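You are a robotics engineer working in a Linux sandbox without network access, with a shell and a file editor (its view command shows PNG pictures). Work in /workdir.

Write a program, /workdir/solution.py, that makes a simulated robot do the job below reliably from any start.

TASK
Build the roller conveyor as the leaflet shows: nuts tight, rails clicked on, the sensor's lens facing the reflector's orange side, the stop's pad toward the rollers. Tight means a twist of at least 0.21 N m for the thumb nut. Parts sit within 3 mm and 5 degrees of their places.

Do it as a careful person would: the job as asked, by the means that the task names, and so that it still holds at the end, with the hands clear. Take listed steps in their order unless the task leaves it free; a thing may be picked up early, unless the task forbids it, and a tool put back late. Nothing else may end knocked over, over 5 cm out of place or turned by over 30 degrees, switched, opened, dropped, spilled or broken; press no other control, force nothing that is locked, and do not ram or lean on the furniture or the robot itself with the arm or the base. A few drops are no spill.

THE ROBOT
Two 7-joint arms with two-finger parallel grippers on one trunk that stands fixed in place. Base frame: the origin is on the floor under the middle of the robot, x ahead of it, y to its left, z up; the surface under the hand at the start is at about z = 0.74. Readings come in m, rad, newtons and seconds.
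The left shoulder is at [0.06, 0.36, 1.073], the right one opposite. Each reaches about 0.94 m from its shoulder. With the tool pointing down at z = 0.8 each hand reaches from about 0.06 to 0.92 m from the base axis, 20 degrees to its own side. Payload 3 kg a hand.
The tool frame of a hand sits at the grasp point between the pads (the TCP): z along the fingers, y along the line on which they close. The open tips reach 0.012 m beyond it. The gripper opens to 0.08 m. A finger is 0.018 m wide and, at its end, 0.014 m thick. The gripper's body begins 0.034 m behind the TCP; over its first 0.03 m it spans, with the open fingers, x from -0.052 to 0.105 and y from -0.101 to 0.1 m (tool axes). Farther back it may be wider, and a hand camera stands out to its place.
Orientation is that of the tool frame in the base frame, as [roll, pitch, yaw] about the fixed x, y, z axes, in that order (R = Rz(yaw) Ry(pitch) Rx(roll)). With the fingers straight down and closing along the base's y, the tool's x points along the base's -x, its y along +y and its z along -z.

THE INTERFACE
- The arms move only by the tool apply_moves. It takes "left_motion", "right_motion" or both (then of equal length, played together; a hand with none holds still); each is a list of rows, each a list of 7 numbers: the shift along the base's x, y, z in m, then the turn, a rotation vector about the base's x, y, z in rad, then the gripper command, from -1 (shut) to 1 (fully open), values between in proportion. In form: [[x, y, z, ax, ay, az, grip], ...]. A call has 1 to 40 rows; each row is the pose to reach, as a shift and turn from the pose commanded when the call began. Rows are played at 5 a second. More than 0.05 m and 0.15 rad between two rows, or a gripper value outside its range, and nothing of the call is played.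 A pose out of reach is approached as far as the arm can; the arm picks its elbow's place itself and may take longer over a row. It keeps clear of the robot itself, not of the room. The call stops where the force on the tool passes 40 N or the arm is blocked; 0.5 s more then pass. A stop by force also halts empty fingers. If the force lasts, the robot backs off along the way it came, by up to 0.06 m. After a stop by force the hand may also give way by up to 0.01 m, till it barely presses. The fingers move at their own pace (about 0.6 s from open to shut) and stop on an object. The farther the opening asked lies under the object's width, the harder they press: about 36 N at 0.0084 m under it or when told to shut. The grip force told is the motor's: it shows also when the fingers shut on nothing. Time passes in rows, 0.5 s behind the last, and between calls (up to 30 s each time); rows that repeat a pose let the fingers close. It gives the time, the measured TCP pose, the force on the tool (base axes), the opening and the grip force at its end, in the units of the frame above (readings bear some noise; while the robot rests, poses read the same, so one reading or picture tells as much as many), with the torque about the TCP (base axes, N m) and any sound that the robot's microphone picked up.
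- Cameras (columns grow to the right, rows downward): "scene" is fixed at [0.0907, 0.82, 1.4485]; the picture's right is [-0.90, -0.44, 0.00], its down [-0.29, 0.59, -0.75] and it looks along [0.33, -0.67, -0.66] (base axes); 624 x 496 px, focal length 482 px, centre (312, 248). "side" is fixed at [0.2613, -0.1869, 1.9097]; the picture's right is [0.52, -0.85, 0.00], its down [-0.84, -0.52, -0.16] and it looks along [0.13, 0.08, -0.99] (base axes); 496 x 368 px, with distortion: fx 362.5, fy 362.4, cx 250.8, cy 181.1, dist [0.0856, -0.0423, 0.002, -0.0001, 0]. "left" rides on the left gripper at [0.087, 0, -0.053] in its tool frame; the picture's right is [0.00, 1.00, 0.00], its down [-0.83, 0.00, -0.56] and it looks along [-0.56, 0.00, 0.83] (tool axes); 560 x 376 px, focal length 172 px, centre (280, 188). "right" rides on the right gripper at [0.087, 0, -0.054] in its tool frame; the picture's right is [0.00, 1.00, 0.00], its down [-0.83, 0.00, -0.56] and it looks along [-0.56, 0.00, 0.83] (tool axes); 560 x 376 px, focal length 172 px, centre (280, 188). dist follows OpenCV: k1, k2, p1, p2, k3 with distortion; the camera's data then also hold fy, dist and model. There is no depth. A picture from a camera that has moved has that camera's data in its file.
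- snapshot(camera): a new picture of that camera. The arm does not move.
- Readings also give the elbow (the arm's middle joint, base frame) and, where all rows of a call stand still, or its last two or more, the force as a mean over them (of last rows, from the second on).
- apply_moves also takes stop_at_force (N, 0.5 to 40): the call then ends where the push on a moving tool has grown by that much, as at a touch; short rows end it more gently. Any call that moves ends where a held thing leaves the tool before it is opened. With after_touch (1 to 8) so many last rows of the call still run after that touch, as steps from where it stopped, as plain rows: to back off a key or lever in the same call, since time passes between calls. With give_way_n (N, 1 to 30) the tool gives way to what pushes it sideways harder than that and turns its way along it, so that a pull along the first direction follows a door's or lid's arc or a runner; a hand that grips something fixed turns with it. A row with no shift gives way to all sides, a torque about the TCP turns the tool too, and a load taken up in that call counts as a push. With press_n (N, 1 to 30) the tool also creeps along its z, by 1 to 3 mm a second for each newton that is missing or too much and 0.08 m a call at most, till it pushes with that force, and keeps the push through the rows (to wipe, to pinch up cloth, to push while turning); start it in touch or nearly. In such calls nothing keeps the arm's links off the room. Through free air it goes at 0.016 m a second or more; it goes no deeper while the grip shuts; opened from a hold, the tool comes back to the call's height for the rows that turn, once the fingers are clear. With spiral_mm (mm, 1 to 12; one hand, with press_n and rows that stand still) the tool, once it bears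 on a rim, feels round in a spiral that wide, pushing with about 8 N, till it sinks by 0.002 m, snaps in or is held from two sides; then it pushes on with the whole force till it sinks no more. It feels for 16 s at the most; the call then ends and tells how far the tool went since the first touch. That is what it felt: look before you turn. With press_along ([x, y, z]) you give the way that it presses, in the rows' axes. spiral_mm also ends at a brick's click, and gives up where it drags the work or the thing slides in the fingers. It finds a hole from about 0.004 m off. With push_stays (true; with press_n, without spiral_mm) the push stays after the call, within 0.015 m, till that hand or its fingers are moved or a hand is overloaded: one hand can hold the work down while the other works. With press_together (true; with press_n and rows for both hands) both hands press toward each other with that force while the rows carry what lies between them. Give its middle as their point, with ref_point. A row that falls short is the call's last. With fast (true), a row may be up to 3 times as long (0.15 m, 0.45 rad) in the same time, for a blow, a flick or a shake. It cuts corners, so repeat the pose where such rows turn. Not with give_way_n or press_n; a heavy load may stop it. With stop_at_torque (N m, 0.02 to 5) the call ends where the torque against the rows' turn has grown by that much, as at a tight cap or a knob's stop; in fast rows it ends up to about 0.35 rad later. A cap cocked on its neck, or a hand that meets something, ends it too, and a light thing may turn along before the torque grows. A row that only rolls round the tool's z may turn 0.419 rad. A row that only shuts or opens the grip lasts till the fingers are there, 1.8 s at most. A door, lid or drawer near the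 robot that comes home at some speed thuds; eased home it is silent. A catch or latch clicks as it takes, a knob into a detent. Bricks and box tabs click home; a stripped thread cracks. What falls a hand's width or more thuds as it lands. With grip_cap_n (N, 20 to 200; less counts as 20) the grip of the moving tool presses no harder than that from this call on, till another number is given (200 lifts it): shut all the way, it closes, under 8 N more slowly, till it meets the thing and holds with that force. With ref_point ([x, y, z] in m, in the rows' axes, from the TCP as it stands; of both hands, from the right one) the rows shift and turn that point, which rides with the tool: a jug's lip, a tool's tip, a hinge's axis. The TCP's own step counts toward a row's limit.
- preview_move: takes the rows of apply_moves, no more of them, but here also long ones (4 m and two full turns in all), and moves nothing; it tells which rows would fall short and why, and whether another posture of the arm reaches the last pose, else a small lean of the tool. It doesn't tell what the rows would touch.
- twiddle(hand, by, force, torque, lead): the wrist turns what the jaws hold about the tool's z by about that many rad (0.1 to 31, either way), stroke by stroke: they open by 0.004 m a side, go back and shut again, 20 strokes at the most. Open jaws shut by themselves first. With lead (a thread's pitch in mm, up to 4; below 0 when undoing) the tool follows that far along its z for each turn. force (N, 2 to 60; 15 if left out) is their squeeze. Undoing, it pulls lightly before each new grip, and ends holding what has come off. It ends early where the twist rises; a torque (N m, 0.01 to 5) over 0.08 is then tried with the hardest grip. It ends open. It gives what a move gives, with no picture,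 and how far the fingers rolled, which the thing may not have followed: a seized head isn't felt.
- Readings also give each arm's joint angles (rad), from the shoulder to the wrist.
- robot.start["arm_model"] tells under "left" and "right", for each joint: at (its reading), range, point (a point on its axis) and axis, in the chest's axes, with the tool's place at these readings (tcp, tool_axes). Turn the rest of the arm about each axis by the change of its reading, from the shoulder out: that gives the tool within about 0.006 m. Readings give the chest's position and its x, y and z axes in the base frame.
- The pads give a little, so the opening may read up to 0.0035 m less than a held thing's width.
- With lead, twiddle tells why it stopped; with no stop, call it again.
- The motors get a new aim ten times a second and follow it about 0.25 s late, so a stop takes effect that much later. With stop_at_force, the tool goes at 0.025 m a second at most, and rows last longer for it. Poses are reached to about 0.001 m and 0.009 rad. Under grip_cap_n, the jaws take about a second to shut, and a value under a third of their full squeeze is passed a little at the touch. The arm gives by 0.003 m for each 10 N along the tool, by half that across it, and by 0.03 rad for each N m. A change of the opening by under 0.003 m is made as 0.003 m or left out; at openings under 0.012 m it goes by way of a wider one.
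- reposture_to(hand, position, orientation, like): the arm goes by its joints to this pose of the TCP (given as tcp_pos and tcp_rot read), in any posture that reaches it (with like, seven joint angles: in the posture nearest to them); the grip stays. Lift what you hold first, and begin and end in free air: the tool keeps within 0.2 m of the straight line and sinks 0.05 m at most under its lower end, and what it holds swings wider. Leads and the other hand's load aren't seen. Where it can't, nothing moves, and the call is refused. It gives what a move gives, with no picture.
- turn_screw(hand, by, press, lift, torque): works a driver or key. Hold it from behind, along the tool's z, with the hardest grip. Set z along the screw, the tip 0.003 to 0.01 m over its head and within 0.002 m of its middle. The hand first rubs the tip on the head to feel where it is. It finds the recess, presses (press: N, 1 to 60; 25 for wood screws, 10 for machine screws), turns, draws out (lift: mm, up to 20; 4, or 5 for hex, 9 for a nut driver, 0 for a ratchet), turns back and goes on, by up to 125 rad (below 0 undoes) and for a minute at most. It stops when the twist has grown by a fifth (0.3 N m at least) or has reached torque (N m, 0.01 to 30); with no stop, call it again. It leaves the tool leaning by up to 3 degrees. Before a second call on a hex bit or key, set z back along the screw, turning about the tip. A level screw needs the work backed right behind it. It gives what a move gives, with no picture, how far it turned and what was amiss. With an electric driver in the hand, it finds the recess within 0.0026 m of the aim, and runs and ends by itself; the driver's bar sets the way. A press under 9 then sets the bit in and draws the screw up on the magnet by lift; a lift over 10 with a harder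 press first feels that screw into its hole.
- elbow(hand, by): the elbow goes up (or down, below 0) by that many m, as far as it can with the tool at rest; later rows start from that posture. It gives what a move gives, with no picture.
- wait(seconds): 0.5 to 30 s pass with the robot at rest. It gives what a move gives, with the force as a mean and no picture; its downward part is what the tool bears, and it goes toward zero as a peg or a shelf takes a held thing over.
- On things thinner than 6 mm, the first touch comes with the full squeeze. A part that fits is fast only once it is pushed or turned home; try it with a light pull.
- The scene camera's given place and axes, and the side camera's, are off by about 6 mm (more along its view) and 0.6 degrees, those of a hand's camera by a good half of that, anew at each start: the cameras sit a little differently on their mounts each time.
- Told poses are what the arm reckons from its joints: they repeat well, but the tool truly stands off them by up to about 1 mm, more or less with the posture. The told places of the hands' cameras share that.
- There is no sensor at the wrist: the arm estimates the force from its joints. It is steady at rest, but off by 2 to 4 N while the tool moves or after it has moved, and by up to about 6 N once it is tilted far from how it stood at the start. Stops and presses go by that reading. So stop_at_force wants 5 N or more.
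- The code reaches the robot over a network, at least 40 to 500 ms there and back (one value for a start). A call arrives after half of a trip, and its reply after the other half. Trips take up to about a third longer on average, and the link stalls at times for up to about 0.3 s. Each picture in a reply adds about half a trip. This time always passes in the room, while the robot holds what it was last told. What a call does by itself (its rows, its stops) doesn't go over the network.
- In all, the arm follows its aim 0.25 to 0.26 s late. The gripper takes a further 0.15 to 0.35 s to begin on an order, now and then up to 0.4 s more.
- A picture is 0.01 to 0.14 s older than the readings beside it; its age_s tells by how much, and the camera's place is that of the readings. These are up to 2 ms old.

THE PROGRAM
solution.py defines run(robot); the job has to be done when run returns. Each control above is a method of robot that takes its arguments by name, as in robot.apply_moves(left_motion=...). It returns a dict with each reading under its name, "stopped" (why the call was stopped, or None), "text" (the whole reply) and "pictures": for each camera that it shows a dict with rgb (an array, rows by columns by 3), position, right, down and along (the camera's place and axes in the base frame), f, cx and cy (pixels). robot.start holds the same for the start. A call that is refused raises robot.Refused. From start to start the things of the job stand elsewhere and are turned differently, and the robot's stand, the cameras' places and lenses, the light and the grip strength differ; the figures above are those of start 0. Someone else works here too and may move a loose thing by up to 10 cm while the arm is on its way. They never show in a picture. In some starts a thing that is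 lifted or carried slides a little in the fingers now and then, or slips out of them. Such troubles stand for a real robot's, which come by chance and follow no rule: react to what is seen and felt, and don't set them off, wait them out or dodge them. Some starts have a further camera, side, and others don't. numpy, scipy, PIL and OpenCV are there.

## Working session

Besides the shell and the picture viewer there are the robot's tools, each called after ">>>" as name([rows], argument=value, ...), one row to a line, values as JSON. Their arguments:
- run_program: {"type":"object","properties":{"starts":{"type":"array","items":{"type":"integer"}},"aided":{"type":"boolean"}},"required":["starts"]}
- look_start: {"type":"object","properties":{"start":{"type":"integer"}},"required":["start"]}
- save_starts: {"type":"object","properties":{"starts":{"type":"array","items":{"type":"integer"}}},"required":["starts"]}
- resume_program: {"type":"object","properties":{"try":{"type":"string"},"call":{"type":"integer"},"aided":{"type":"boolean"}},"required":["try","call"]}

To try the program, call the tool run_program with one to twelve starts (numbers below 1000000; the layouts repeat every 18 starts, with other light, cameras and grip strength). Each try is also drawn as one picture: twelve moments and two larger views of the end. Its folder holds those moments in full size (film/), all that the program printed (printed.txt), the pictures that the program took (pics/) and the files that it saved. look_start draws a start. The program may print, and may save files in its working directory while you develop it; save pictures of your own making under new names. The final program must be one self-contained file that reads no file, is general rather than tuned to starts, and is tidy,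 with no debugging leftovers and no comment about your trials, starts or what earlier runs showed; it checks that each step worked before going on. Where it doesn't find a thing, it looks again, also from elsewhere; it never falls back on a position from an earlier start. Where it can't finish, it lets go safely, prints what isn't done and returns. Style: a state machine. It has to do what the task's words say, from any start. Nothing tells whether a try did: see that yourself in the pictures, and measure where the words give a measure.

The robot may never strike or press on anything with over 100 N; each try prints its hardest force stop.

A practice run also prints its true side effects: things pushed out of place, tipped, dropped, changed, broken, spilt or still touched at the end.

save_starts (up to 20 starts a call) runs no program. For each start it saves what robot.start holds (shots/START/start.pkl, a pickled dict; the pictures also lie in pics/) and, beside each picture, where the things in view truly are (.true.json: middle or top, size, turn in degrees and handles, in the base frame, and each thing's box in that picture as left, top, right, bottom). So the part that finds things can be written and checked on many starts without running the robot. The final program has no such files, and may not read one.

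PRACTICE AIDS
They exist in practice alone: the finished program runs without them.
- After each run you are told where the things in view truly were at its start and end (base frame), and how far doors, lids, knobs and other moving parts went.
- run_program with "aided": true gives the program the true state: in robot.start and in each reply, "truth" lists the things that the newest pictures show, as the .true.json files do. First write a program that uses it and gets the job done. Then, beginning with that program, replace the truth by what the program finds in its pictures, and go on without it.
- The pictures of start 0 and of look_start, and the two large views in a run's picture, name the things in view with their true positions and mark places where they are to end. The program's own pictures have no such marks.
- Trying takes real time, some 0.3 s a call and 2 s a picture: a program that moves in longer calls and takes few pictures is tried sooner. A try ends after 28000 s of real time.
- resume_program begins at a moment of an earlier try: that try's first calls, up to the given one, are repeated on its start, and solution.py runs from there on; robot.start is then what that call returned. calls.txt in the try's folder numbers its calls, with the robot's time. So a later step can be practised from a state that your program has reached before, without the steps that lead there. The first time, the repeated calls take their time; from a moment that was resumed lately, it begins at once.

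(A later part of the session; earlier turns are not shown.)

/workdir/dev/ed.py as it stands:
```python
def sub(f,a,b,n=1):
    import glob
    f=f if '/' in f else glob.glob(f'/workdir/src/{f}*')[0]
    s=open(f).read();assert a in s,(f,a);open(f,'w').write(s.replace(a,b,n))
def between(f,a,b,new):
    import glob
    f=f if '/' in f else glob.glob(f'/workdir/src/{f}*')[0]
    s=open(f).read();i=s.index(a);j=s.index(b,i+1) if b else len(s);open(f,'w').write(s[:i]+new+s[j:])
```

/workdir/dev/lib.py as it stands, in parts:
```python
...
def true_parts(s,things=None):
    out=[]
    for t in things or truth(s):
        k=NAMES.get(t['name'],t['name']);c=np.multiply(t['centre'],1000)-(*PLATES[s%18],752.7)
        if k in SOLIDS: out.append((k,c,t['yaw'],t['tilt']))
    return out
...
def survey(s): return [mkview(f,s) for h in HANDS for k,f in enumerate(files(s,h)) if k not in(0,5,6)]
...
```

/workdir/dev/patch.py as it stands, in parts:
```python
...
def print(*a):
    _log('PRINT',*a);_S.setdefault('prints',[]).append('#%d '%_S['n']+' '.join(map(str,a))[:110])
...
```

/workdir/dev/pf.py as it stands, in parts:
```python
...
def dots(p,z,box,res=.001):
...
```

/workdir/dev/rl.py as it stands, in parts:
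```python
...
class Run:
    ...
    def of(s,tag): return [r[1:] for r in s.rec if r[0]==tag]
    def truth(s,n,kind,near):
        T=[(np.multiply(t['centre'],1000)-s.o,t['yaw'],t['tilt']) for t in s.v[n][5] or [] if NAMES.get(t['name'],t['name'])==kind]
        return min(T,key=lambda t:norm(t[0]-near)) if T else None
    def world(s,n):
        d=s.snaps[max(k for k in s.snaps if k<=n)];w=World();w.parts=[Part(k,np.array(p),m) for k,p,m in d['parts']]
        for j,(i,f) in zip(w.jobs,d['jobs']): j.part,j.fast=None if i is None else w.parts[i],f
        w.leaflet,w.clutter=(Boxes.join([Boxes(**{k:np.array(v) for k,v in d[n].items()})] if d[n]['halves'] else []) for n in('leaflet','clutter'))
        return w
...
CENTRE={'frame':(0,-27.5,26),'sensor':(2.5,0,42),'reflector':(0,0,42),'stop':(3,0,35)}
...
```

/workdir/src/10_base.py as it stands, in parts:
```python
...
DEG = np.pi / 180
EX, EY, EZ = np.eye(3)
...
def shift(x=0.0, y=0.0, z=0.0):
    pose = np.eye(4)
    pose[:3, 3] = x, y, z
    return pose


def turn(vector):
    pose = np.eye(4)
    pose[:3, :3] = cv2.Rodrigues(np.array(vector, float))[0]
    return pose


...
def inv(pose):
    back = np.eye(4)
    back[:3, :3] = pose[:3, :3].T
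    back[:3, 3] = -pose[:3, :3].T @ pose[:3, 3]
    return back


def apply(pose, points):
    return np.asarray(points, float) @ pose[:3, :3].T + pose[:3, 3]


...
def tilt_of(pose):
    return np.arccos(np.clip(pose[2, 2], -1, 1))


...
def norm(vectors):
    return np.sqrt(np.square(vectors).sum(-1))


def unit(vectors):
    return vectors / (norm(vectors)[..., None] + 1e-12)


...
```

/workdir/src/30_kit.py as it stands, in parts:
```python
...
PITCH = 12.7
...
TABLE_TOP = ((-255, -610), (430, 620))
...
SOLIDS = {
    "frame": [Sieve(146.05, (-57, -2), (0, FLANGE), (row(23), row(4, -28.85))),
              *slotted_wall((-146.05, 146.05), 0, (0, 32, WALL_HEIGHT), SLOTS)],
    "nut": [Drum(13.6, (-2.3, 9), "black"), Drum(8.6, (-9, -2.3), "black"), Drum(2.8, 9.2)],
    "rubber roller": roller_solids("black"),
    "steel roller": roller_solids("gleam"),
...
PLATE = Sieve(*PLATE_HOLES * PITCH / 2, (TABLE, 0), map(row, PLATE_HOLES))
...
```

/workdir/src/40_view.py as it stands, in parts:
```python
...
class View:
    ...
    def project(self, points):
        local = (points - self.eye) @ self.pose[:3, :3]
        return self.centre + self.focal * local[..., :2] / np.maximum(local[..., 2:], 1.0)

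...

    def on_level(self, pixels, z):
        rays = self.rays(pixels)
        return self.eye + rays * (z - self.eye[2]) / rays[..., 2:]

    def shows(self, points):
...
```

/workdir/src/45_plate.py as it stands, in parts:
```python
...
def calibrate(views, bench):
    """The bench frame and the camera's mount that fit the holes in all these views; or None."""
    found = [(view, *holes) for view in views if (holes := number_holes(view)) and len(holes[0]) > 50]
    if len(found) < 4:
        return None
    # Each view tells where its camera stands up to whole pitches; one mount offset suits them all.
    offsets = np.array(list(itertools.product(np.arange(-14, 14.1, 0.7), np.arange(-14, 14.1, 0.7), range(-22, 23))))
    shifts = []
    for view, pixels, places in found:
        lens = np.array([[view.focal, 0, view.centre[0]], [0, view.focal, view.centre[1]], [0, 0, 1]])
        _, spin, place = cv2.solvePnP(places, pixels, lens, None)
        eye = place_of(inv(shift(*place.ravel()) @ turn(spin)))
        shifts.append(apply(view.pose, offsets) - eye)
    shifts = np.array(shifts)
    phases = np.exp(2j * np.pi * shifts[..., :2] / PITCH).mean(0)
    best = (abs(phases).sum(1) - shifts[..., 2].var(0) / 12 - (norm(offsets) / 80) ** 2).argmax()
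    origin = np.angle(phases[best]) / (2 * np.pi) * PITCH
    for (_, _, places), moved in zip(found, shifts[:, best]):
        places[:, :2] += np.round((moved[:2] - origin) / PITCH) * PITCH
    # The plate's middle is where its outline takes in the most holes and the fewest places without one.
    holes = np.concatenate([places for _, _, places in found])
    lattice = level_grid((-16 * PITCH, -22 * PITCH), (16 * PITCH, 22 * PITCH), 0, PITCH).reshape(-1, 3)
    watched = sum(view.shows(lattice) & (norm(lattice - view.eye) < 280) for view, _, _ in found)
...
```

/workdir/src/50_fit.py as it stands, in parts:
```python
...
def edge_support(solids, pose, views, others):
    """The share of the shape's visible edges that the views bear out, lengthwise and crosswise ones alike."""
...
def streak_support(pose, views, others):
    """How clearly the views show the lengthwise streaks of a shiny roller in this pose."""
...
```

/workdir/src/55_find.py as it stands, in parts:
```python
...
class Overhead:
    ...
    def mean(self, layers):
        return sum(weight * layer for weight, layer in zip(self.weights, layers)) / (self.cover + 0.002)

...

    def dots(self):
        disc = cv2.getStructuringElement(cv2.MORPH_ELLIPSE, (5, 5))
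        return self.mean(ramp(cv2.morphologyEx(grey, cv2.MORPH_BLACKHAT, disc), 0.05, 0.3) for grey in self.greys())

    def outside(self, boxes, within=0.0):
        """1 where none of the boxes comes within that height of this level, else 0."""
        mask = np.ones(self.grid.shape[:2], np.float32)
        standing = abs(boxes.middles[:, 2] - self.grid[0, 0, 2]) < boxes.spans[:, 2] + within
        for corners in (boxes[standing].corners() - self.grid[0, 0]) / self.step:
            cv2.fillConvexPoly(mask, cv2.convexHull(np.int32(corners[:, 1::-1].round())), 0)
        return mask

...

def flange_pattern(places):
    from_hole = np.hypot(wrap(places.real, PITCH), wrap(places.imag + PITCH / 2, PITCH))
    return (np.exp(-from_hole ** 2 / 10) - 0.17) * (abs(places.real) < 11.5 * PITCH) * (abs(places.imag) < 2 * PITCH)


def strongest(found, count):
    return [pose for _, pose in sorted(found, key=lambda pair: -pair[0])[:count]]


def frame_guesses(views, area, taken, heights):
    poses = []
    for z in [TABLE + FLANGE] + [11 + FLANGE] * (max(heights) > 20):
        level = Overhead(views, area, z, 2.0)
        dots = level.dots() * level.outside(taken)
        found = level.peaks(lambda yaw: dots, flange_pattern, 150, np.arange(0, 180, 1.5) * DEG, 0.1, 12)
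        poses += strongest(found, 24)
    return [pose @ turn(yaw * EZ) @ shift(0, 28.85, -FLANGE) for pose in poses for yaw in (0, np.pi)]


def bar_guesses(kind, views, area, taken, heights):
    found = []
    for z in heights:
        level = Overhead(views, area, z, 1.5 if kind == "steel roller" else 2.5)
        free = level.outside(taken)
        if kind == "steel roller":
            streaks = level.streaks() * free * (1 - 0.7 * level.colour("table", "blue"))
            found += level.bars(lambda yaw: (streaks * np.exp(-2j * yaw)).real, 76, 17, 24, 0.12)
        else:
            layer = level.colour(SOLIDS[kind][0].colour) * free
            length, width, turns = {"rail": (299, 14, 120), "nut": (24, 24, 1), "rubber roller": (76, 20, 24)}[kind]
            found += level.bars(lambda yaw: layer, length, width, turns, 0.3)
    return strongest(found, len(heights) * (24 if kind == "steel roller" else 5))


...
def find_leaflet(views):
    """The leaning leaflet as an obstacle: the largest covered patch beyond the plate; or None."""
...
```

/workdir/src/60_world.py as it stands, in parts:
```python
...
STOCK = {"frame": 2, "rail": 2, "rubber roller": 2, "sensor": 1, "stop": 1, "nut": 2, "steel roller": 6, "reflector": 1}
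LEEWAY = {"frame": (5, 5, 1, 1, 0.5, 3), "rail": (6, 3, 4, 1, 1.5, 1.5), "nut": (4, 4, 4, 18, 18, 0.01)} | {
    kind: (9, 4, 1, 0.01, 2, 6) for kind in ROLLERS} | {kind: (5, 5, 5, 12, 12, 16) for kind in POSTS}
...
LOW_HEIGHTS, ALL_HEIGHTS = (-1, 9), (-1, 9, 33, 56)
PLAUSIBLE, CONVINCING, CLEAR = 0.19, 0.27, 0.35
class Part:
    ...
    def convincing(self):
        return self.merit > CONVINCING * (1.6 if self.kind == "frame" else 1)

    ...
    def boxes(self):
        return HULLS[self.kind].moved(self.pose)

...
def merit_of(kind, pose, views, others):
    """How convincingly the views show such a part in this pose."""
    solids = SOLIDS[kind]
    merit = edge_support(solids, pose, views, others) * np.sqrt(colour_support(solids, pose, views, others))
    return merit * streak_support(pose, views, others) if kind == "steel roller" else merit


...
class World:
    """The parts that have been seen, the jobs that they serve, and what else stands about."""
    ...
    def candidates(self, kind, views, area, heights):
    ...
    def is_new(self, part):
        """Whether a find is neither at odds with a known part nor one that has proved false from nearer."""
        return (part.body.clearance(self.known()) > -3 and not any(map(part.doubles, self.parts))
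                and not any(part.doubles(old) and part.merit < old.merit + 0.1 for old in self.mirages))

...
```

```bash
cd /workdir/dev && python3 - <<'E'
from ed import *
between('55','    def dots(self)','    def outside','')
between('55','def flange_pattern','def strongest','')
between('55','def frame_guesses','def bar_guesses','''def stray_holes(view):
    """The pixels of small dark spots in the view that are not holes of the plate."""
    image = np.log(view.rgb[..., 2] + np.float32(10))
    depth = cv2.GaussianBlur(image, (0, 0), 3.0) - cv2.GaussianBlur(image, (0, 0), 1.3)
    depth = cv2.resize(depth * view.open, None, fx=3, fy=3, interpolation=cv2.INTER_CUBIC)
    pixels = (np.argwhere((depth == ndimage.maximum_filter(depth, 13)) & (depth > 0.025))[:, ::-1] - 1) / 3
    return pixels[cKDTree(view.project(PLATE.holes)).query(pixels)[0] > 1.3]


def grown_lattice(pixels, seed, steps):
    """Which of the pixels go on with the lattice that has these two steps at the seed, and their numbers in it."""
    mapping = np.linalg.inv(np.r_[np.c_[steps.T, seed], [EZ]])
    for radius, slack in ((1.8, 0.25), (3, 0.2), (5, 0.15), (8, 0.12), (13, 0.12), (24, 0.12)):
        numbers = cv2.perspectiveTransform(pixels[None], mapping)[0]
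        good = (norm(numbers) < radius) & (norm(numbers - numbers.round()) < slack)
        good[good] = (norm(numbers[good, None] - numbers[good]) < 1.7).sum(1) > 2
        mapping = cv2.findHomography(pixels[good], numbers[good].round())[0] if good.sum() > 6 else None
        if mapping is None:
            break
    return good, numbers[good].round()


def lattices(view):
    """Patches of holes at the kit's pitch on any plane: for each its pose (z toward the camera) and holes' places."""
    pixels = stray_holes(view)
    free, tree = np.ones(len(pixels), bool), cKDTree(pixels)
    for k in range(len(pixels) if len(pixels) > 20 else 0):
        steps = pixels[tree.query(pixels[k], 9)[1][1:]] - pixels[k]
        steps = steps[norm(steps[:, None] + steps).min(1) < 0.2 * norm(steps)]
        crossing = np.flatnonzero(abs(unit(steps) @ unit(steps[:1]).T) < 0.85)
        if not free[k] or not len(crossing):
            continue
        good, numbers = grown_lattice(pixels, pixels[k], steps[[0, crossing[0]]])
        if len(numbers) < 18:
            continue
        free &= ~good
        # Seen aslant, a diagonal may have been taken for a side.
        shears = [np.array([[1, a, 0], [b, 1, 0]]) for a, b in ((0, 0), (1, 0), (-1, 0), (0, 1), (0, -1))]
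        misfit, pose, places = min(((*view.resect(PITCH * numbers @ shear, pixels[good]), PITCH * numbers @ shear)
                                    for shear in shears), key=lambda found: found[0])
        if misfit < 0.8:
            yield pose, places


def frame_guesses(views, taken):
    """Poses that put the flange's holes on a patch of holes in one view and suit the edges in that view best."""
    flange, poses = SOLIDS["frame"][0], []
    for view in views:
        for plane, places in lattices(view):
            found = []
            for k, over in itertools.product(range(4), (0, np.pi)):
                attitude = turn(k * np.pi / 2 * EZ) @ turn(over * EX)
                local = apply(inv(attitude), places)
                for offset in local[norm(local).argmin()] - flange.holes:
                    covers = (abs(local - offset - flange.boxes.middles) < flange.boxes.halves + 1).all(1)
                    if covers.mean() > 0.93:
                        pose = plane @ attitude @ shift(*offset)
                        found.append((edge_support(SOLIDS["frame"], pose, [view], taken), pose))
            poses += strongest(found, 2)
    return poses


''')
sub('55','frame_guesses(views, area, taken, heights)','frame_guesses(views, taken)')
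sub('40','''    def on_level(self, pixels, z):
        rays = self.rays(pixels)
        return self.eye + rays * (z - self.eye[2]) / rays[..., 2:]
''','''    def resect(self, places, pixels):
        """The misfit in pixels and the pose of a plane whose given places show at these pixels."""
        lens = np.array([[self.focal, 0, self.centre[0]], [0, self.focal, self.centre[1]], [0, 0, 1]])
        _, spin, place = cv2.solvePnP(places, pixels, lens, None)
        pose = self.pose @ shift(*place.ravel()) @ turn(spin)
        return np.median(norm(self.project(apply(pose, places)) - pixels)), pose
''')
between('45','    shifts = []','    phases = np.exp(2j * np.pi * shifts','''    shifts = np.array([apply(view.pose, offsets) - apply(inv(view.resect(places, pixels)[1]), view.eye)
                       for view, pixels, places in found])
''')
sub('60','"frame": (5, 5, 1, 1, 0.5, 3)','"frame": (5, 5, 2.5, 2, 1, 3)')
sub('60','return self.merit > CONVINCING * (1.6 if self.kind == "frame" else 1)','return self.merit > CONVINCING')
sub('60','''    return merit * streak_support(pose, views, others) if kind == "steel roller" else merit
''','''    if kind == "steel roller":
        return merit * streak_support(pose, views, others)
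    # The plate's holes and edges lend some support to any frame that is supposed to lie over it.
    return merit - 0.15 * (kind == "frame")
''')
E
grep -n "on_level" ../src/*.py
cat > t29.py <<'E'
from rl import *
def show(w,V,tr):
    t=time.time();C=w.candidates('frame',V,TABLE_TOP,ALL_HEIGHTS);out=['%.0fs'%(time.time()-t)]
    for m,q in C:
        p=Part('frame',q,m)
        if m>.1 and w.is_new(p): w.parts.append(p);c=apply(q,CENTRE['frame']);out.append('%.2f t%.1f e%.1f'%(m,tilt_of(q)/DEG,tr(c)))
    return out
if sys.argv[1]=='r':
  r=Run('019_6')
  for ns,area,heights,parts in r.of('find'):
    if ns[0]<100: continue
    V=[r.view(n) for n in ns];w=r.world(ns[0]);w.parts=[Part(*p) for p in parts if p[0]!='frame']
    print(ns[0],len(ns),*show(w,V,lambda c:min(norm(t[0]-c) for n in ns if (t:=r.truth(n,'frame',c)))),sep=' | ',flush=True)
else:
  for s in range(18):
    w=World();V=survey(s);w.leaflet=find_leaflet(V);T=true_parts(s)
    print(s,*show(w,V,lambda c:min(norm(k[1]-c) for k in T if k[0]=='frame')),sep=' | ',flush=True)
E
(timeout 550 python3 t29.py r > /tmp/a.txt 2>&1 &  timeout 550 python3 t29.py s > /tmp/b.txt 2>&1; wait); cat /tmp/a.txt /tmp/b.txt
```

```text
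106 | 3 | 3s | 0.47 t1.1 e2.0 | 0.47 t21.1 e1.2
112 | 3 | 3s | 0.48 t21.1 e2.0 | 0.44 t1.1 e1.9
118 | 3 | 4s | 0.51 t21.0 e1.5 | 0.44 t0.6 e2.0
134 | 3 | 3s | 0.43 t0.7 e2.0 | 0.41 t58.8 e1.8
140 | 3 | 3s | 0.45 t58.9 e1.0
146 | 3 | 1s | 0.47 t58.5 e1.2
152 | 7 | 5s | 0.42 t0.3 e2.3 | 0.35 t57.8 e36.7
166 | 3 | 2s | 0.48 t58.7 e0.6
172 | 3 | 2s | 0.52 t58.6 e37.1
188 | 3 | 2s | 0.47 t58.7 e0.6
194 | 3 | 1s
212 | 3 | 2s | 0.45 t58.8 e38.5
218 | 3 | 2s | 0.43 t58.3 e0.8
224 | 7 | 6s | 0.46 t0.4 e2.4 | 0.33 t57.6 e1.3 | 0.15 t0.1 e10.4
224 | 14 | 7s | 0.46 t0.4 e2.4 | 0.35 t57.8 e0.9 | 0.15 t0.1 e10.4
266 | 3 | 3s | 0.47 t15.1 e0.5
272 | 3 | 4s | 0.46 t15.1 e0.6
278 | 3 | 3s | 0.45 t14.8 e0.3 | 0.27 t93.7 e46.5
284 | 3 | 5s | 0.41 t14.7 e1.5 | 0.19 t89.2 e49.6
290 | 3 | 2s | 0.29 t96.0 e51.5
296 | 3 | 2s | 0.41 t14.6 e0.8 | 0.21 t91.5 e2.8
302 | 3 | 6s | 0.38 t14.7 e0.8 | 0.25 t94.4 e49.3 | 0.19 t14.7 e12.4
308 | 7 | 2s | 0.44 t14.8 e0.7
308 | 14 | 7s | 0.42 t14.8 e0.6 | 0.26 t88.7 e0.6
346 | 3 | 4s | 0.43 t15.0 e1.1 | 0.19 t89.9 e25.8
352 | 3 | 2s | 0.46 t14.8 e1.2
358 | 3 | 3s | 0.45 t15.0 e1.2 | 0.18 t89.2 e26.2
0 | 8s | 0.51 t0.4 e1.0 | 0.50 t0.8 e0.5
1 | 5s | 0.54 t1.2 e0.3
2 | 8s | 0.48 t0.8 e1.2 | 0.47 t0.6 e1.1
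3 | 7s | 0.49 t0.4 e0.7 | 0.47 t0.0 e0.5 | 0.10 t0.4 e15.6
4 | 7s | 0.46 t0.9 e0.8 | 0.42 t0.9 e0.2
5 | 10s | 0.52 t0.5 e0.7 | 0.52 t0.5 e0.5
6 | 10s | 0.52 t0.3 e0.5 | 0.48 t0.2 e0.5
7 | 6s | 0.52 t0.8 e1.0 | 0.51 t0.3 e0.7
8 | 7s | 0.51 t0.6 e0.6 | 0.49 t0.6 e0.3
9 | 6s | 0.48 t0.4 e0.1
10 | 10s | 0.45 t0.2 e0.4 | 0.40 t1.1 e0.6
11 | 9s | 0.41 t0.0 e0.7 | 0.41 t0.6 e0.5
12 | 11s | 0.51 t0.5 e0.8 | 0.49 t1.0 e0.1
13 | 8s | 0.49 t0.6 e1.2 | 0.46 t0.9 e0.6 | 0.23 t0.5 e63.0
14 | 9s | 0.44 t1.7 e0.9 | 0.40 t0.6 e1.0 | 0.38 t1.5 e2.3
15 | 11s | 0.50 t0.1 e0.7 | 0.44 t0.7 e0.5
16 | 8s | 0.50 t1.0 e1.6 | 0.45 t0.8 e1.6 | 0.25 t0.9 e62.2
17 | 9s | 0.49 t0.7 e0.6 | 0.48 t0.3 e0.2
```

```bash
cd /workdir && ls && wc -l src/*.py
```

```text
dev
pics
runs
shots
solution.py
src
src_018
start0
v
   117 src/10_base.py
   170 src/20_shapes.py
   118 src/30_kit.py
   115 src/40_view.py
   108 src/45_plate.py
   206 src/50_fit.py
   202 src/55_find.py
   205 src/60_world.py
   213 src/70_arm.py
   370 src/80_plan.py
   398 src/90_machine.py
  2222 total
```

```bash
cd /workdir && cat src/10_base.py src/20_shapes.py src/30_kit.py
```

```text
import collections
import functools
import itertools
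import math

import cv2
import numpy as np
from scipy import ndimage
from scipy.optimize import least_squares
from scipy.spatial import cKDTree
from scipy.spatial.transform import Rotation
from scipy.stats import theilslopes

DEG = np.pi / 180
EX, EY, EZ = np.eye(3)
HANDS = ("left", "right")


class StepFailed(Exception):
    """A step did not work out; the state machine looks again and retries."""


# ---------------------------------------------------------------- poses (4 x 4)

def shift(x=0.0, y=0.0, z=0.0):
    pose = np.eye(4)
    pose[:3, 3] = x, y, z
    return pose


def turn(vector):
    pose = np.eye(4)
    pose[:3, :3] = cv2.Rodrigues(np.array(vector, float))[0]
    return pose


def flat(x, y, z, yaw=0.0):
    return shift(x, y, z) @ turn(yaw * EZ)


def inv(pose):
    back = np.eye(4)
    back[:3, :3] = pose[:3, :3].T
    back[:3, 3] = -pose[:3, :3].T @ pose[:3, 3]
    return back


def apply(pose, points):
    return np.asarray(points, float) @ pose[:3, :3].T + pose[:3, 3]


def place_of(pose):
    return pose[:3, 3].copy()


def turn_of(pose):
    return Rotation.from_matrix(pose[:3, :3]).as_rotvec()


def yaw_of(pose):
    """The part of a pose's turn that is about the vertical."""
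    return np.arctan2(pose[1, 0] - pose[0, 1], pose[0, 0] + pose[1, 1])


def heading_of(pose):
    """The direction of a pose's x axis, seen from above."""
    return np.arctan2(pose[1, 0], pose[0, 0])


def tilt_of(pose):
    return np.arccos(np.clip(pose[2, 2], -1, 1))


def nudged(pose, step):
    """The pose shifted by step[:3] and turned by step[3:] about its own origin, in base axes."""
    out = turn(step[3:6]) @ pose
    out[:3, 3] = pose[:3, 3] + step[:3]
    return out


def gap_between(start, goal):
    """The step that nudges start onto goal."""
    return np.r_[goal[:3, 3] - start[:3, 3], turn_of(goal @ inv(start))]


def raised(pose, by):
    return shift(z=by) @ pose


def swivelled(pose, angle):
    return nudged(pose, np.r_[0, 0, 0, 0, 0, angle])


def wrap(angle, period=2 * np.pi):
    return (angle + period / 2) % period - period / 2


def norm(vectors):
    return np.sqrt(np.square(vectors).sum(-1))


def unit(vectors):
    return vectors / (norm(vectors)[..., None] + 1e-12)


def level_grid(low, high, z, step):
    """Points that cover a level rectangle, as rows (x) by columns (y)."""
    x, y = np.meshgrid(np.arange(low[0], high[0], step), np.arange(low[1], high[1], step), indexing="ij")
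    return np.stack([x, y, np.full(x.shape, float(z))], -1)


DOWN = turn(np.pi * EY)


def tool_pose(place, yaw=0.0, pitch=0.0, roll=0.0):
    """Fingers down; at yaw 0 the camera is on the robot's side; pitch swings the fingers toward it."""
    return flat(*place, yaw) @ turn(pitch * EY) @ turn(roll * EX) @ DOWN


# ---------------------------------------------------------------- solids

CLOSE_UP = 140.0


class Boxes:
    """A set of oriented boxes: the form in which things hide and hinder each other."""

    def __init__(self, middles, axes, halves):
        self.middles, self.axes, self.halves = middles, axes, halves

    @staticmethod
    def join(sets):
        sets = list(sets) + [Boxes(np.zeros((0, 3)), np.zeros((0, 3, 3)), np.zeros((0, 3)))]
        return Boxes(*(np.concatenate(column) for column in zip(*((s.middles, s.axes, s.halves) for s in sets))))

    def __getitem__(self, which):
        return Boxes(self.middles[which], self.axes[which], self.halves[which])

    def moved(self, pose):
        return Boxes(apply(pose, self.middles), pose[:3, :3] @ self.axes, self.halves)

    def grown(self, by):
        return Boxes(self.middles, self.axes, self.halves + by)

    def corners(self):
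        signs = np.array(list(itertools.product((-1, 1), repeat=3)))
        return self.middles[:, None] + (signs * self.halves[:, None]) @ self.axes.transpose(0, 2, 1)

    def spans(self):
        return (np.abs(self.axes) @ self.halves[..., None])[..., 0]

    def lowest(self):
        return (self.middles - self.spans)[:, 2].min()

    def highest(self):
        return (self.middles + self.spans)[:, 2].max()

    def clearance(self, other, most=15.0):
        """The least distance to the other set (separating axes); negative where they overlap."""
        apart = np.abs(self.middles[:, None] - other.middles) - self.spans[:, None] - other.spans
        mine, theirs = np.nonzero(apart.max(2) < most)
        if not len(mine):
            return most
        a, b = self[mine], other[theirs]
        rows_a, rows_b = a.axes.transpose(0, 2, 1), b.axes.transpose(0, 2, 1)
        crossed = np.cross(rows_a[:, :, None], rows_b[:, None]).reshape(-1, 9, 3)
        crossed = np.where(norm(crossed)[..., None] > 1e-3, unit(crossed), EZ)
        ways = np.concatenate([rows_a, rows_b, crossed], 1)
        gaps = np.abs(ways @ (a.middles - b.middles)[..., None])
        gaps -= np.abs(ways @ a.axes) @ a.halves[..., None] + np.abs(ways @ b.axes) @ b.halves[..., None]
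        return min(most, gaps.max(1).min())

    def entries(self, eye, rays):
        """For each box and ray: after how many lengths the ray enters the box, or infinity."""
        start = (eye - self.middles)[:, None] @ self.axes
        pace = 1 / (rays @ self.axes + 1e-9)
        middle, half = -start * pace, self.halves[:, None] * np.abs(pace)
        enter, leave = (middle - half).max(2), (middle + half).min(2)
        return np.where((enter < leave) & (leave > 0), enter, np.inf)

    def tops(self, points):
        """The height of the first box that lies straight below each point."""
        start, pace = (points - self.middles[:, None]) @ self.axes, 1 / (1e-9 - self.axes[:, 2:])
        middle, half = -start * pace, self.halves[:, None] * np.abs(pace)
        enter, leave = (middle - half).max(2), (middle + half).min(2)
        return points[:, 2] - np.where((enter < leave) & (enter > 0), enter, 999).min(0)

    def hide(self, points, eye):
        """Which of the points lie behind or inside a box, seen from the eye."""
        low, high = np.r_[points, [eye]].min(0), np.r_[points, [eye]].max(0)
        near = self[((self.middles + self.spans > low) & (self.middles - self.spans < high)).all(1)]
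        return (near.entries(eye, points - eye) < 1).any(0)


class Block:
    """A box of one colour, given by its ranges along x, y and z (one number: that far both ways)."""

    def __init__(self, x, y, z, colour="metal"):
        ranges = np.array([(-r, r) if np.isscalar(r) else sorted(r) for r in (x, y, z)], float)
        middle, half = ranges.mean(1), np.diff(ranges)[:, 0] / 2
        self.colour, self.flank = colour, 0.0
        self.boxes = Boxes(middle[None], np.eye(3)[None], half[None])

    def rims(self):
        middle, half, axes = self.boxes.middles[0], self.boxes.halves[0], np.eye(3)
        rows = []
        for k, s, t in itertools.product(range(3), (-1, 1), (-1, 1)):
            one, two = s * axes[k - 1], t * axes[k - 2]
            for along in spread(half[k]):
                rows.append([middle + (one + two) * half + along * axes[k], axes[k], one, two])
        return np.array(rows).reshape(-1, 4, 3)

    def edges(self, eye):
        """Points on the edges, each with its direction and the normals of the two faces that meet there."""
        return self.rims


class Sieve(Block):
    """A metal block with a grid of holes, given by their places along x and along y."""

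    def __init__(self, x, y, z, holes):
        super().__init__(x, y, z)
        corners = self.boxes.corners()[0]
        self.face = level_grid(corners[0] - 6, corners[-1] + 6, corners[-1, 2], 1.0)
        self.holes = np.array([(*place, corners[-1, 2]) for place in itertools.product(*holes)])


class Drum:
    """A cylinder of one colour round the z axis of the given pose."""

    def __init__(self, radius, z, colour="metal", pose=np.eye(4)):
        self.radius, self.colour, self.flank = radius, colour, 0.2 * radius * (colour in ("metal", "gleam"))
        low, high = (-z, z) if np.isscalar(z) else sorted(z)
        self.pose, self.half = pose @ shift(z=(low + high) / 2), (high - low) / 2
        slab = Block(radius, 0.3 * radius, self.half).boxes
        self.boxes = Boxes.join(slab.moved(self.pose @ turn(k * np.pi / 4 * EZ)) for k in range(4))
        angles = np.linspace(0, 2 * np.pi, 2 * int(4 + 2 * radius), endpoint=False)
        self.rims = np.array([[radius * out + self.half * end, np.cross(EZ, out), out, end]
                              for end in (EZ, -EZ) for out in np.c_[np.cos(angles), np.sin(angles), 0 * angles]])

    def edges(self, eye):
        toward = apply(inv(self.pose), eye) * (1, 1, 0)
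        rows = [self.rims[::1 if norm(eye) < CLOSE_UP else 2]]
        if norm(toward) > self.radius:
            grazing = np.arccos(self.radius / norm(toward))
            for sign in (-1, 1):
                angles = np.arctan2(toward[1], toward[0]) + sign * grazing + np.array([0, -0.1, 0.1])
                out, one, two = np.c_[np.cos(angles), np.sin(angles), 0 * angles]
                side = np.tile([self.radius * out, EZ, one, two], (len(spread(self.half)), 1, 1))
                side[:, 0, 2] = spread(self.half)
                rows.append(side)
        rows = np.concatenate(rows) @ self.pose[:3, :3].T
        rows[:, 0] += self.pose[:3, 3]
        return rows


def spread(half):
    """Evenly spaced places along an edge; long edges are sampled more thinly."""
    count = int(round((2 * half) ** 0.7 / 1.6))
    return ((np.arange(count) + 0.5) * 2 / max(count, 1) - 1) * half


def boxes_of(solids):
    return Boxes.join(solid.boxes for solid in solids)


NOTHING = Boxes.join([])


# ---------------------------------------------------------------- the gripper, in its tool frame

TIP = 12.0
FULL_OPENING = 80.0
CAMERA_PLACE = np.array([87.0, 0.0, -53.5])
HAND = boxes_of([
    Block(24, 101, (-100, -34)), Block(32, 45, (-110, -42)), Block((-53, -28), 18, (-83, -42)),
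    Block((72, 110), 16, (-85, -46)), Block((25, 80), 8, (-100, -66)), Block(46, 46, (-290, -105))])


@functools.cache
def fingers(opening):
    half = opening / 2
    steps = ((9, 0, 15, (-1, TIP)), (9.5, 0, 18, (-7, -1)), (10.5, 5, 22, (-14, -7)), (10.5, 5, 26.5, (-34, -14)))
    return boxes_of(Block(x, (s * (half + inner), s * (half + outer)), z)
                    for s in (-1, 1) for x, inner, outer, z in steps)


# ---------------------------------------------------------------- the kit

PITCH = 12.7
PLATE_HOLES = np.array([18, 31])
SURFACE = 740.0
TABLE = -12.7
TABLE_TOP = ((-255, -610), (430, 620))
TABLE_TO_GREY = np.exp([0, 0.22, 0.48])
WALL_X, WALL_HEIGHT, FLANGE = 45.0, 52.0, 3.2
STUD_X, STUD_HEIGHT, PIN_Y = 88.9, 15.0, 114.3
SLOTS = (np.arange(8) - 3.5) * 35.0
AXLE_HEIGHT, RAIL_HEIGHT = 35.0, 54.5
NUT_CAUGHT, NUT_TIGHT = 18.4, 12.3
SOCKET_HEIGHT = 15.0
PLATE_SOCKETS = ((-60, 172), (60, 172), (0, -172))
HOLDER_SOCKETS = ((-175, -130), (-175, -70), (-175, -10))
SHELF = TABLE + 6.0
LEAFLET_LEAN = 30 * DEG
CLUTTER_HEIGHT = 65.0
ALONG_X = turn(np.pi / 2 * EY)
LENS = shift(z=68) @ ALONG_X


def around(middle, half):
    return middle - half, middle + half


def row(count, middle=0.0):
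    return middle + (np.arange(count) - (count - 1) / 2) * PITCH


def slotted_wall(x, y, levels, slots):
    """levels: the heights of the wall's foot, of its slots' bottoms and of its top."""
    teeth = np.r_[x[0], np.c_[slots - 3.5, slots + 3.5].ravel(), x[1]].reshape(-1, 2)
    return [Block(x, around(y, 2), levels[:2])] + [Block(tooth, around(y, 2), levels[1:]) for tooth in teeth]


def roller_solids(colour):
    return [Drum(10, 37.4, colour, ALONG_X)] + [Drum(radius, (s * 37.4, s * end), "metal", ALONG_X)
                                                 for s in (-1, 1) for radius, end in ((4.8, 41.3), (2.5, 53))]


SOLIDS = {
    "frame": [Sieve(146.05, (-57, -2), (0, FLANGE), (row(23), row(4, -28.85))),
              *slotted_wall((-146.05, 146.05), 0, (0, 32, WALL_HEIGHT), SLOTS)],
    "nut": [Drum(13.6, (-2.3, 9), "black"), Drum(8.6, (-9, -2.3), "black"), Drum(2.8, 9.2)],
    "rubber roller": roller_solids("black"),
    "steel roller": roller_solids("gleam"),
    "rail": [Block(149.5, 6, 9.5, "blue")],
    "reflector": [Block(6.7, 16.7, (51, 83.1), "white"), Block(6, 6, (0, 51)),
                  Block((6.7, 6.9), 15, (51.7, 81.7), "orange")],
    "sensor": [Block(12.7, 11.7, (51, 83.1), "yellow"), Block(6, 6, (0, 51)),
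               Drum(9, (12.7, 17.8), "dark", LENS), Drum(7, (17.8, 18.3), "red", LENS)],
    "stop": [Block(7.7, 26.5, (41, 69.3), "red"), Block(6, 6, (0, 41)), Block((7.7, 13.5), 22.5, (46.7, 65.3), "dark")],
}
POSTS = ("reflector", "sensor", "stop")
ROLLERS = ("rubber roller", "steel roller")
LYING = ("rail", "nut", *ROLLERS)
POST_ATTITUDES = [np.eye(4), turn(np.pi * EX)] + [ALONG_X @ turn(k * np.pi / 2 * EZ) for k in range(4)]
TUMBLES = {"nut": [turn(2 * np.pi * k / count * EZ) @ turn(tilt * DEG * EY)
                   for tilt, count in ((0, 1), (15, 1), (50, 7), (90, 9), (135, 6), (180, 1)) for k in range(count)],
           "rail": [turn(k * np.pi / 2 * EX) for k in range(4)]}
RAIL_MARKS = SOLIDS["rail"] + [Block(149, 6.3, around(-2.5, 0.5)), Block(146, 3, (-9.9, -9.5))]
PLATE = Sieve(*PLATE_HOLES * PITCH / 2, (TABLE, 0), map(row, PLATE_HOLES))
FIXTURES = boxes_of(
    [PLATE]
    + [Drum(3.7, (0, 11), pose=shift(x, y)) for x in (-STUD_X, STUD_X) for y in (-PIN_Y, PIN_Y)]
    + [Drum(2.5, (0, STUD_HEIGHT), pose=shift(x)) for x in (-STUD_X, STUD_X)]
    + [Block(around(x, 9.5), around(y, 9.5), (0, SOCKET_HEIGHT), "black") for x, y in PLATE_SOCKETS]
    + [Block(around(-175, 20), (-160, 20), (TABLE, SHELF))]
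    + [Block(around(x, 9.5), around(y, 9.5), (SHELF, SHELF + SOCKET_HEIGHT)) for x, y in HOLDER_SOCKETS]
    + [Block((-205, 125), around(-288, 52), (TABLE, SHELF))]
    + [block for y in around(-288, 45)
       for block in slotted_wall((-190, 110), y, SHELF + np.array([0, 11, 19]), np.arange(-180, 101, 40))])
TABLE_SLAB = Block(*zip(*TABLE_TOP), (TABLE - 30, TABLE)).boxes
CONVEYOR = Block(104, 152, (0, 64)).boxes
CHANNEL = Block(WALL_X - 8, 140, (0, WALL_HEIGHT)).boxes


# ---------------------------------------------------------------- the leaflet's steps

class Job:
    """One part to be fitted. It is let go `drop` above its seat; nuts and rails are then made fast."""

    def __init__(self, name, kind, seat, drop=0.0):
        self.name, self.kind, self.seat, self.drop = name, kind, seat, drop
        self.part, self.fast, self.failures = None, False, 0

    def takes(self, part):
        """Whether the part sits in this job's place."""
        if part.kind != self.kind:
            return False
        off = place_of(part.pose) - place_of(self.seat)
        if self.kind == "nut":
            return norm(off[:2]) < 3 and off[2] < self.drop + 2.5 and part.pose[2, 2] > np.cos(8 * DEG)
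        axes = np.diag(part.pose.T @ self.seat)[:3]
        return norm(off) < 3 and (abs(axes[0]) if self.kind in LYING else axes.min()) > np.cos(5 * DEG)

    @property
    def done(self):
        return self.part is not None and (self.fast or self.kind not in ("nut", "rail"))


def leaflet_jobs():
    sides = (("far", 1), ("near", -1))
    rubber_slots = (1, 3)
    jobs = [Job(f"{name} frame", "frame", flat(side * WALL_X, 0, 0, side * np.pi / 2)) for name, side in sides]
    jobs += [Job(f"{name} nut", "nut", shift(side * STUD_X, 0, NUT_TIGHT), NUT_CAUGHT - NUT_TIGHT)
             for name, side in sides]
    jobs += [Job(f"{kind} in slot {slot + 1}", kind, shift(0, SLOTS[slot], AXLE_HEIGHT), 14.5)
             for kind in ROLLERS for slot in reversed(range(len(SLOTS)))
             if (slot in rubber_slots) == (kind == "rubber roller")]
    jobs += [Job(f"{name} rail", "rail", flat(side * WALL_X, 0, RAIL_HEIGHT, np.pi / 2)) for name, side in sides]
    near, far, end = PLATE_SOCKETS
    return jobs + [Job("reflector", "reflector", flat(*far, 0, np.pi)), Job("sensor", "sensor", flat(*near, 0, 0)),
                   Job("stop", "stop", flat(*end, 0, np.pi / 2))]
```

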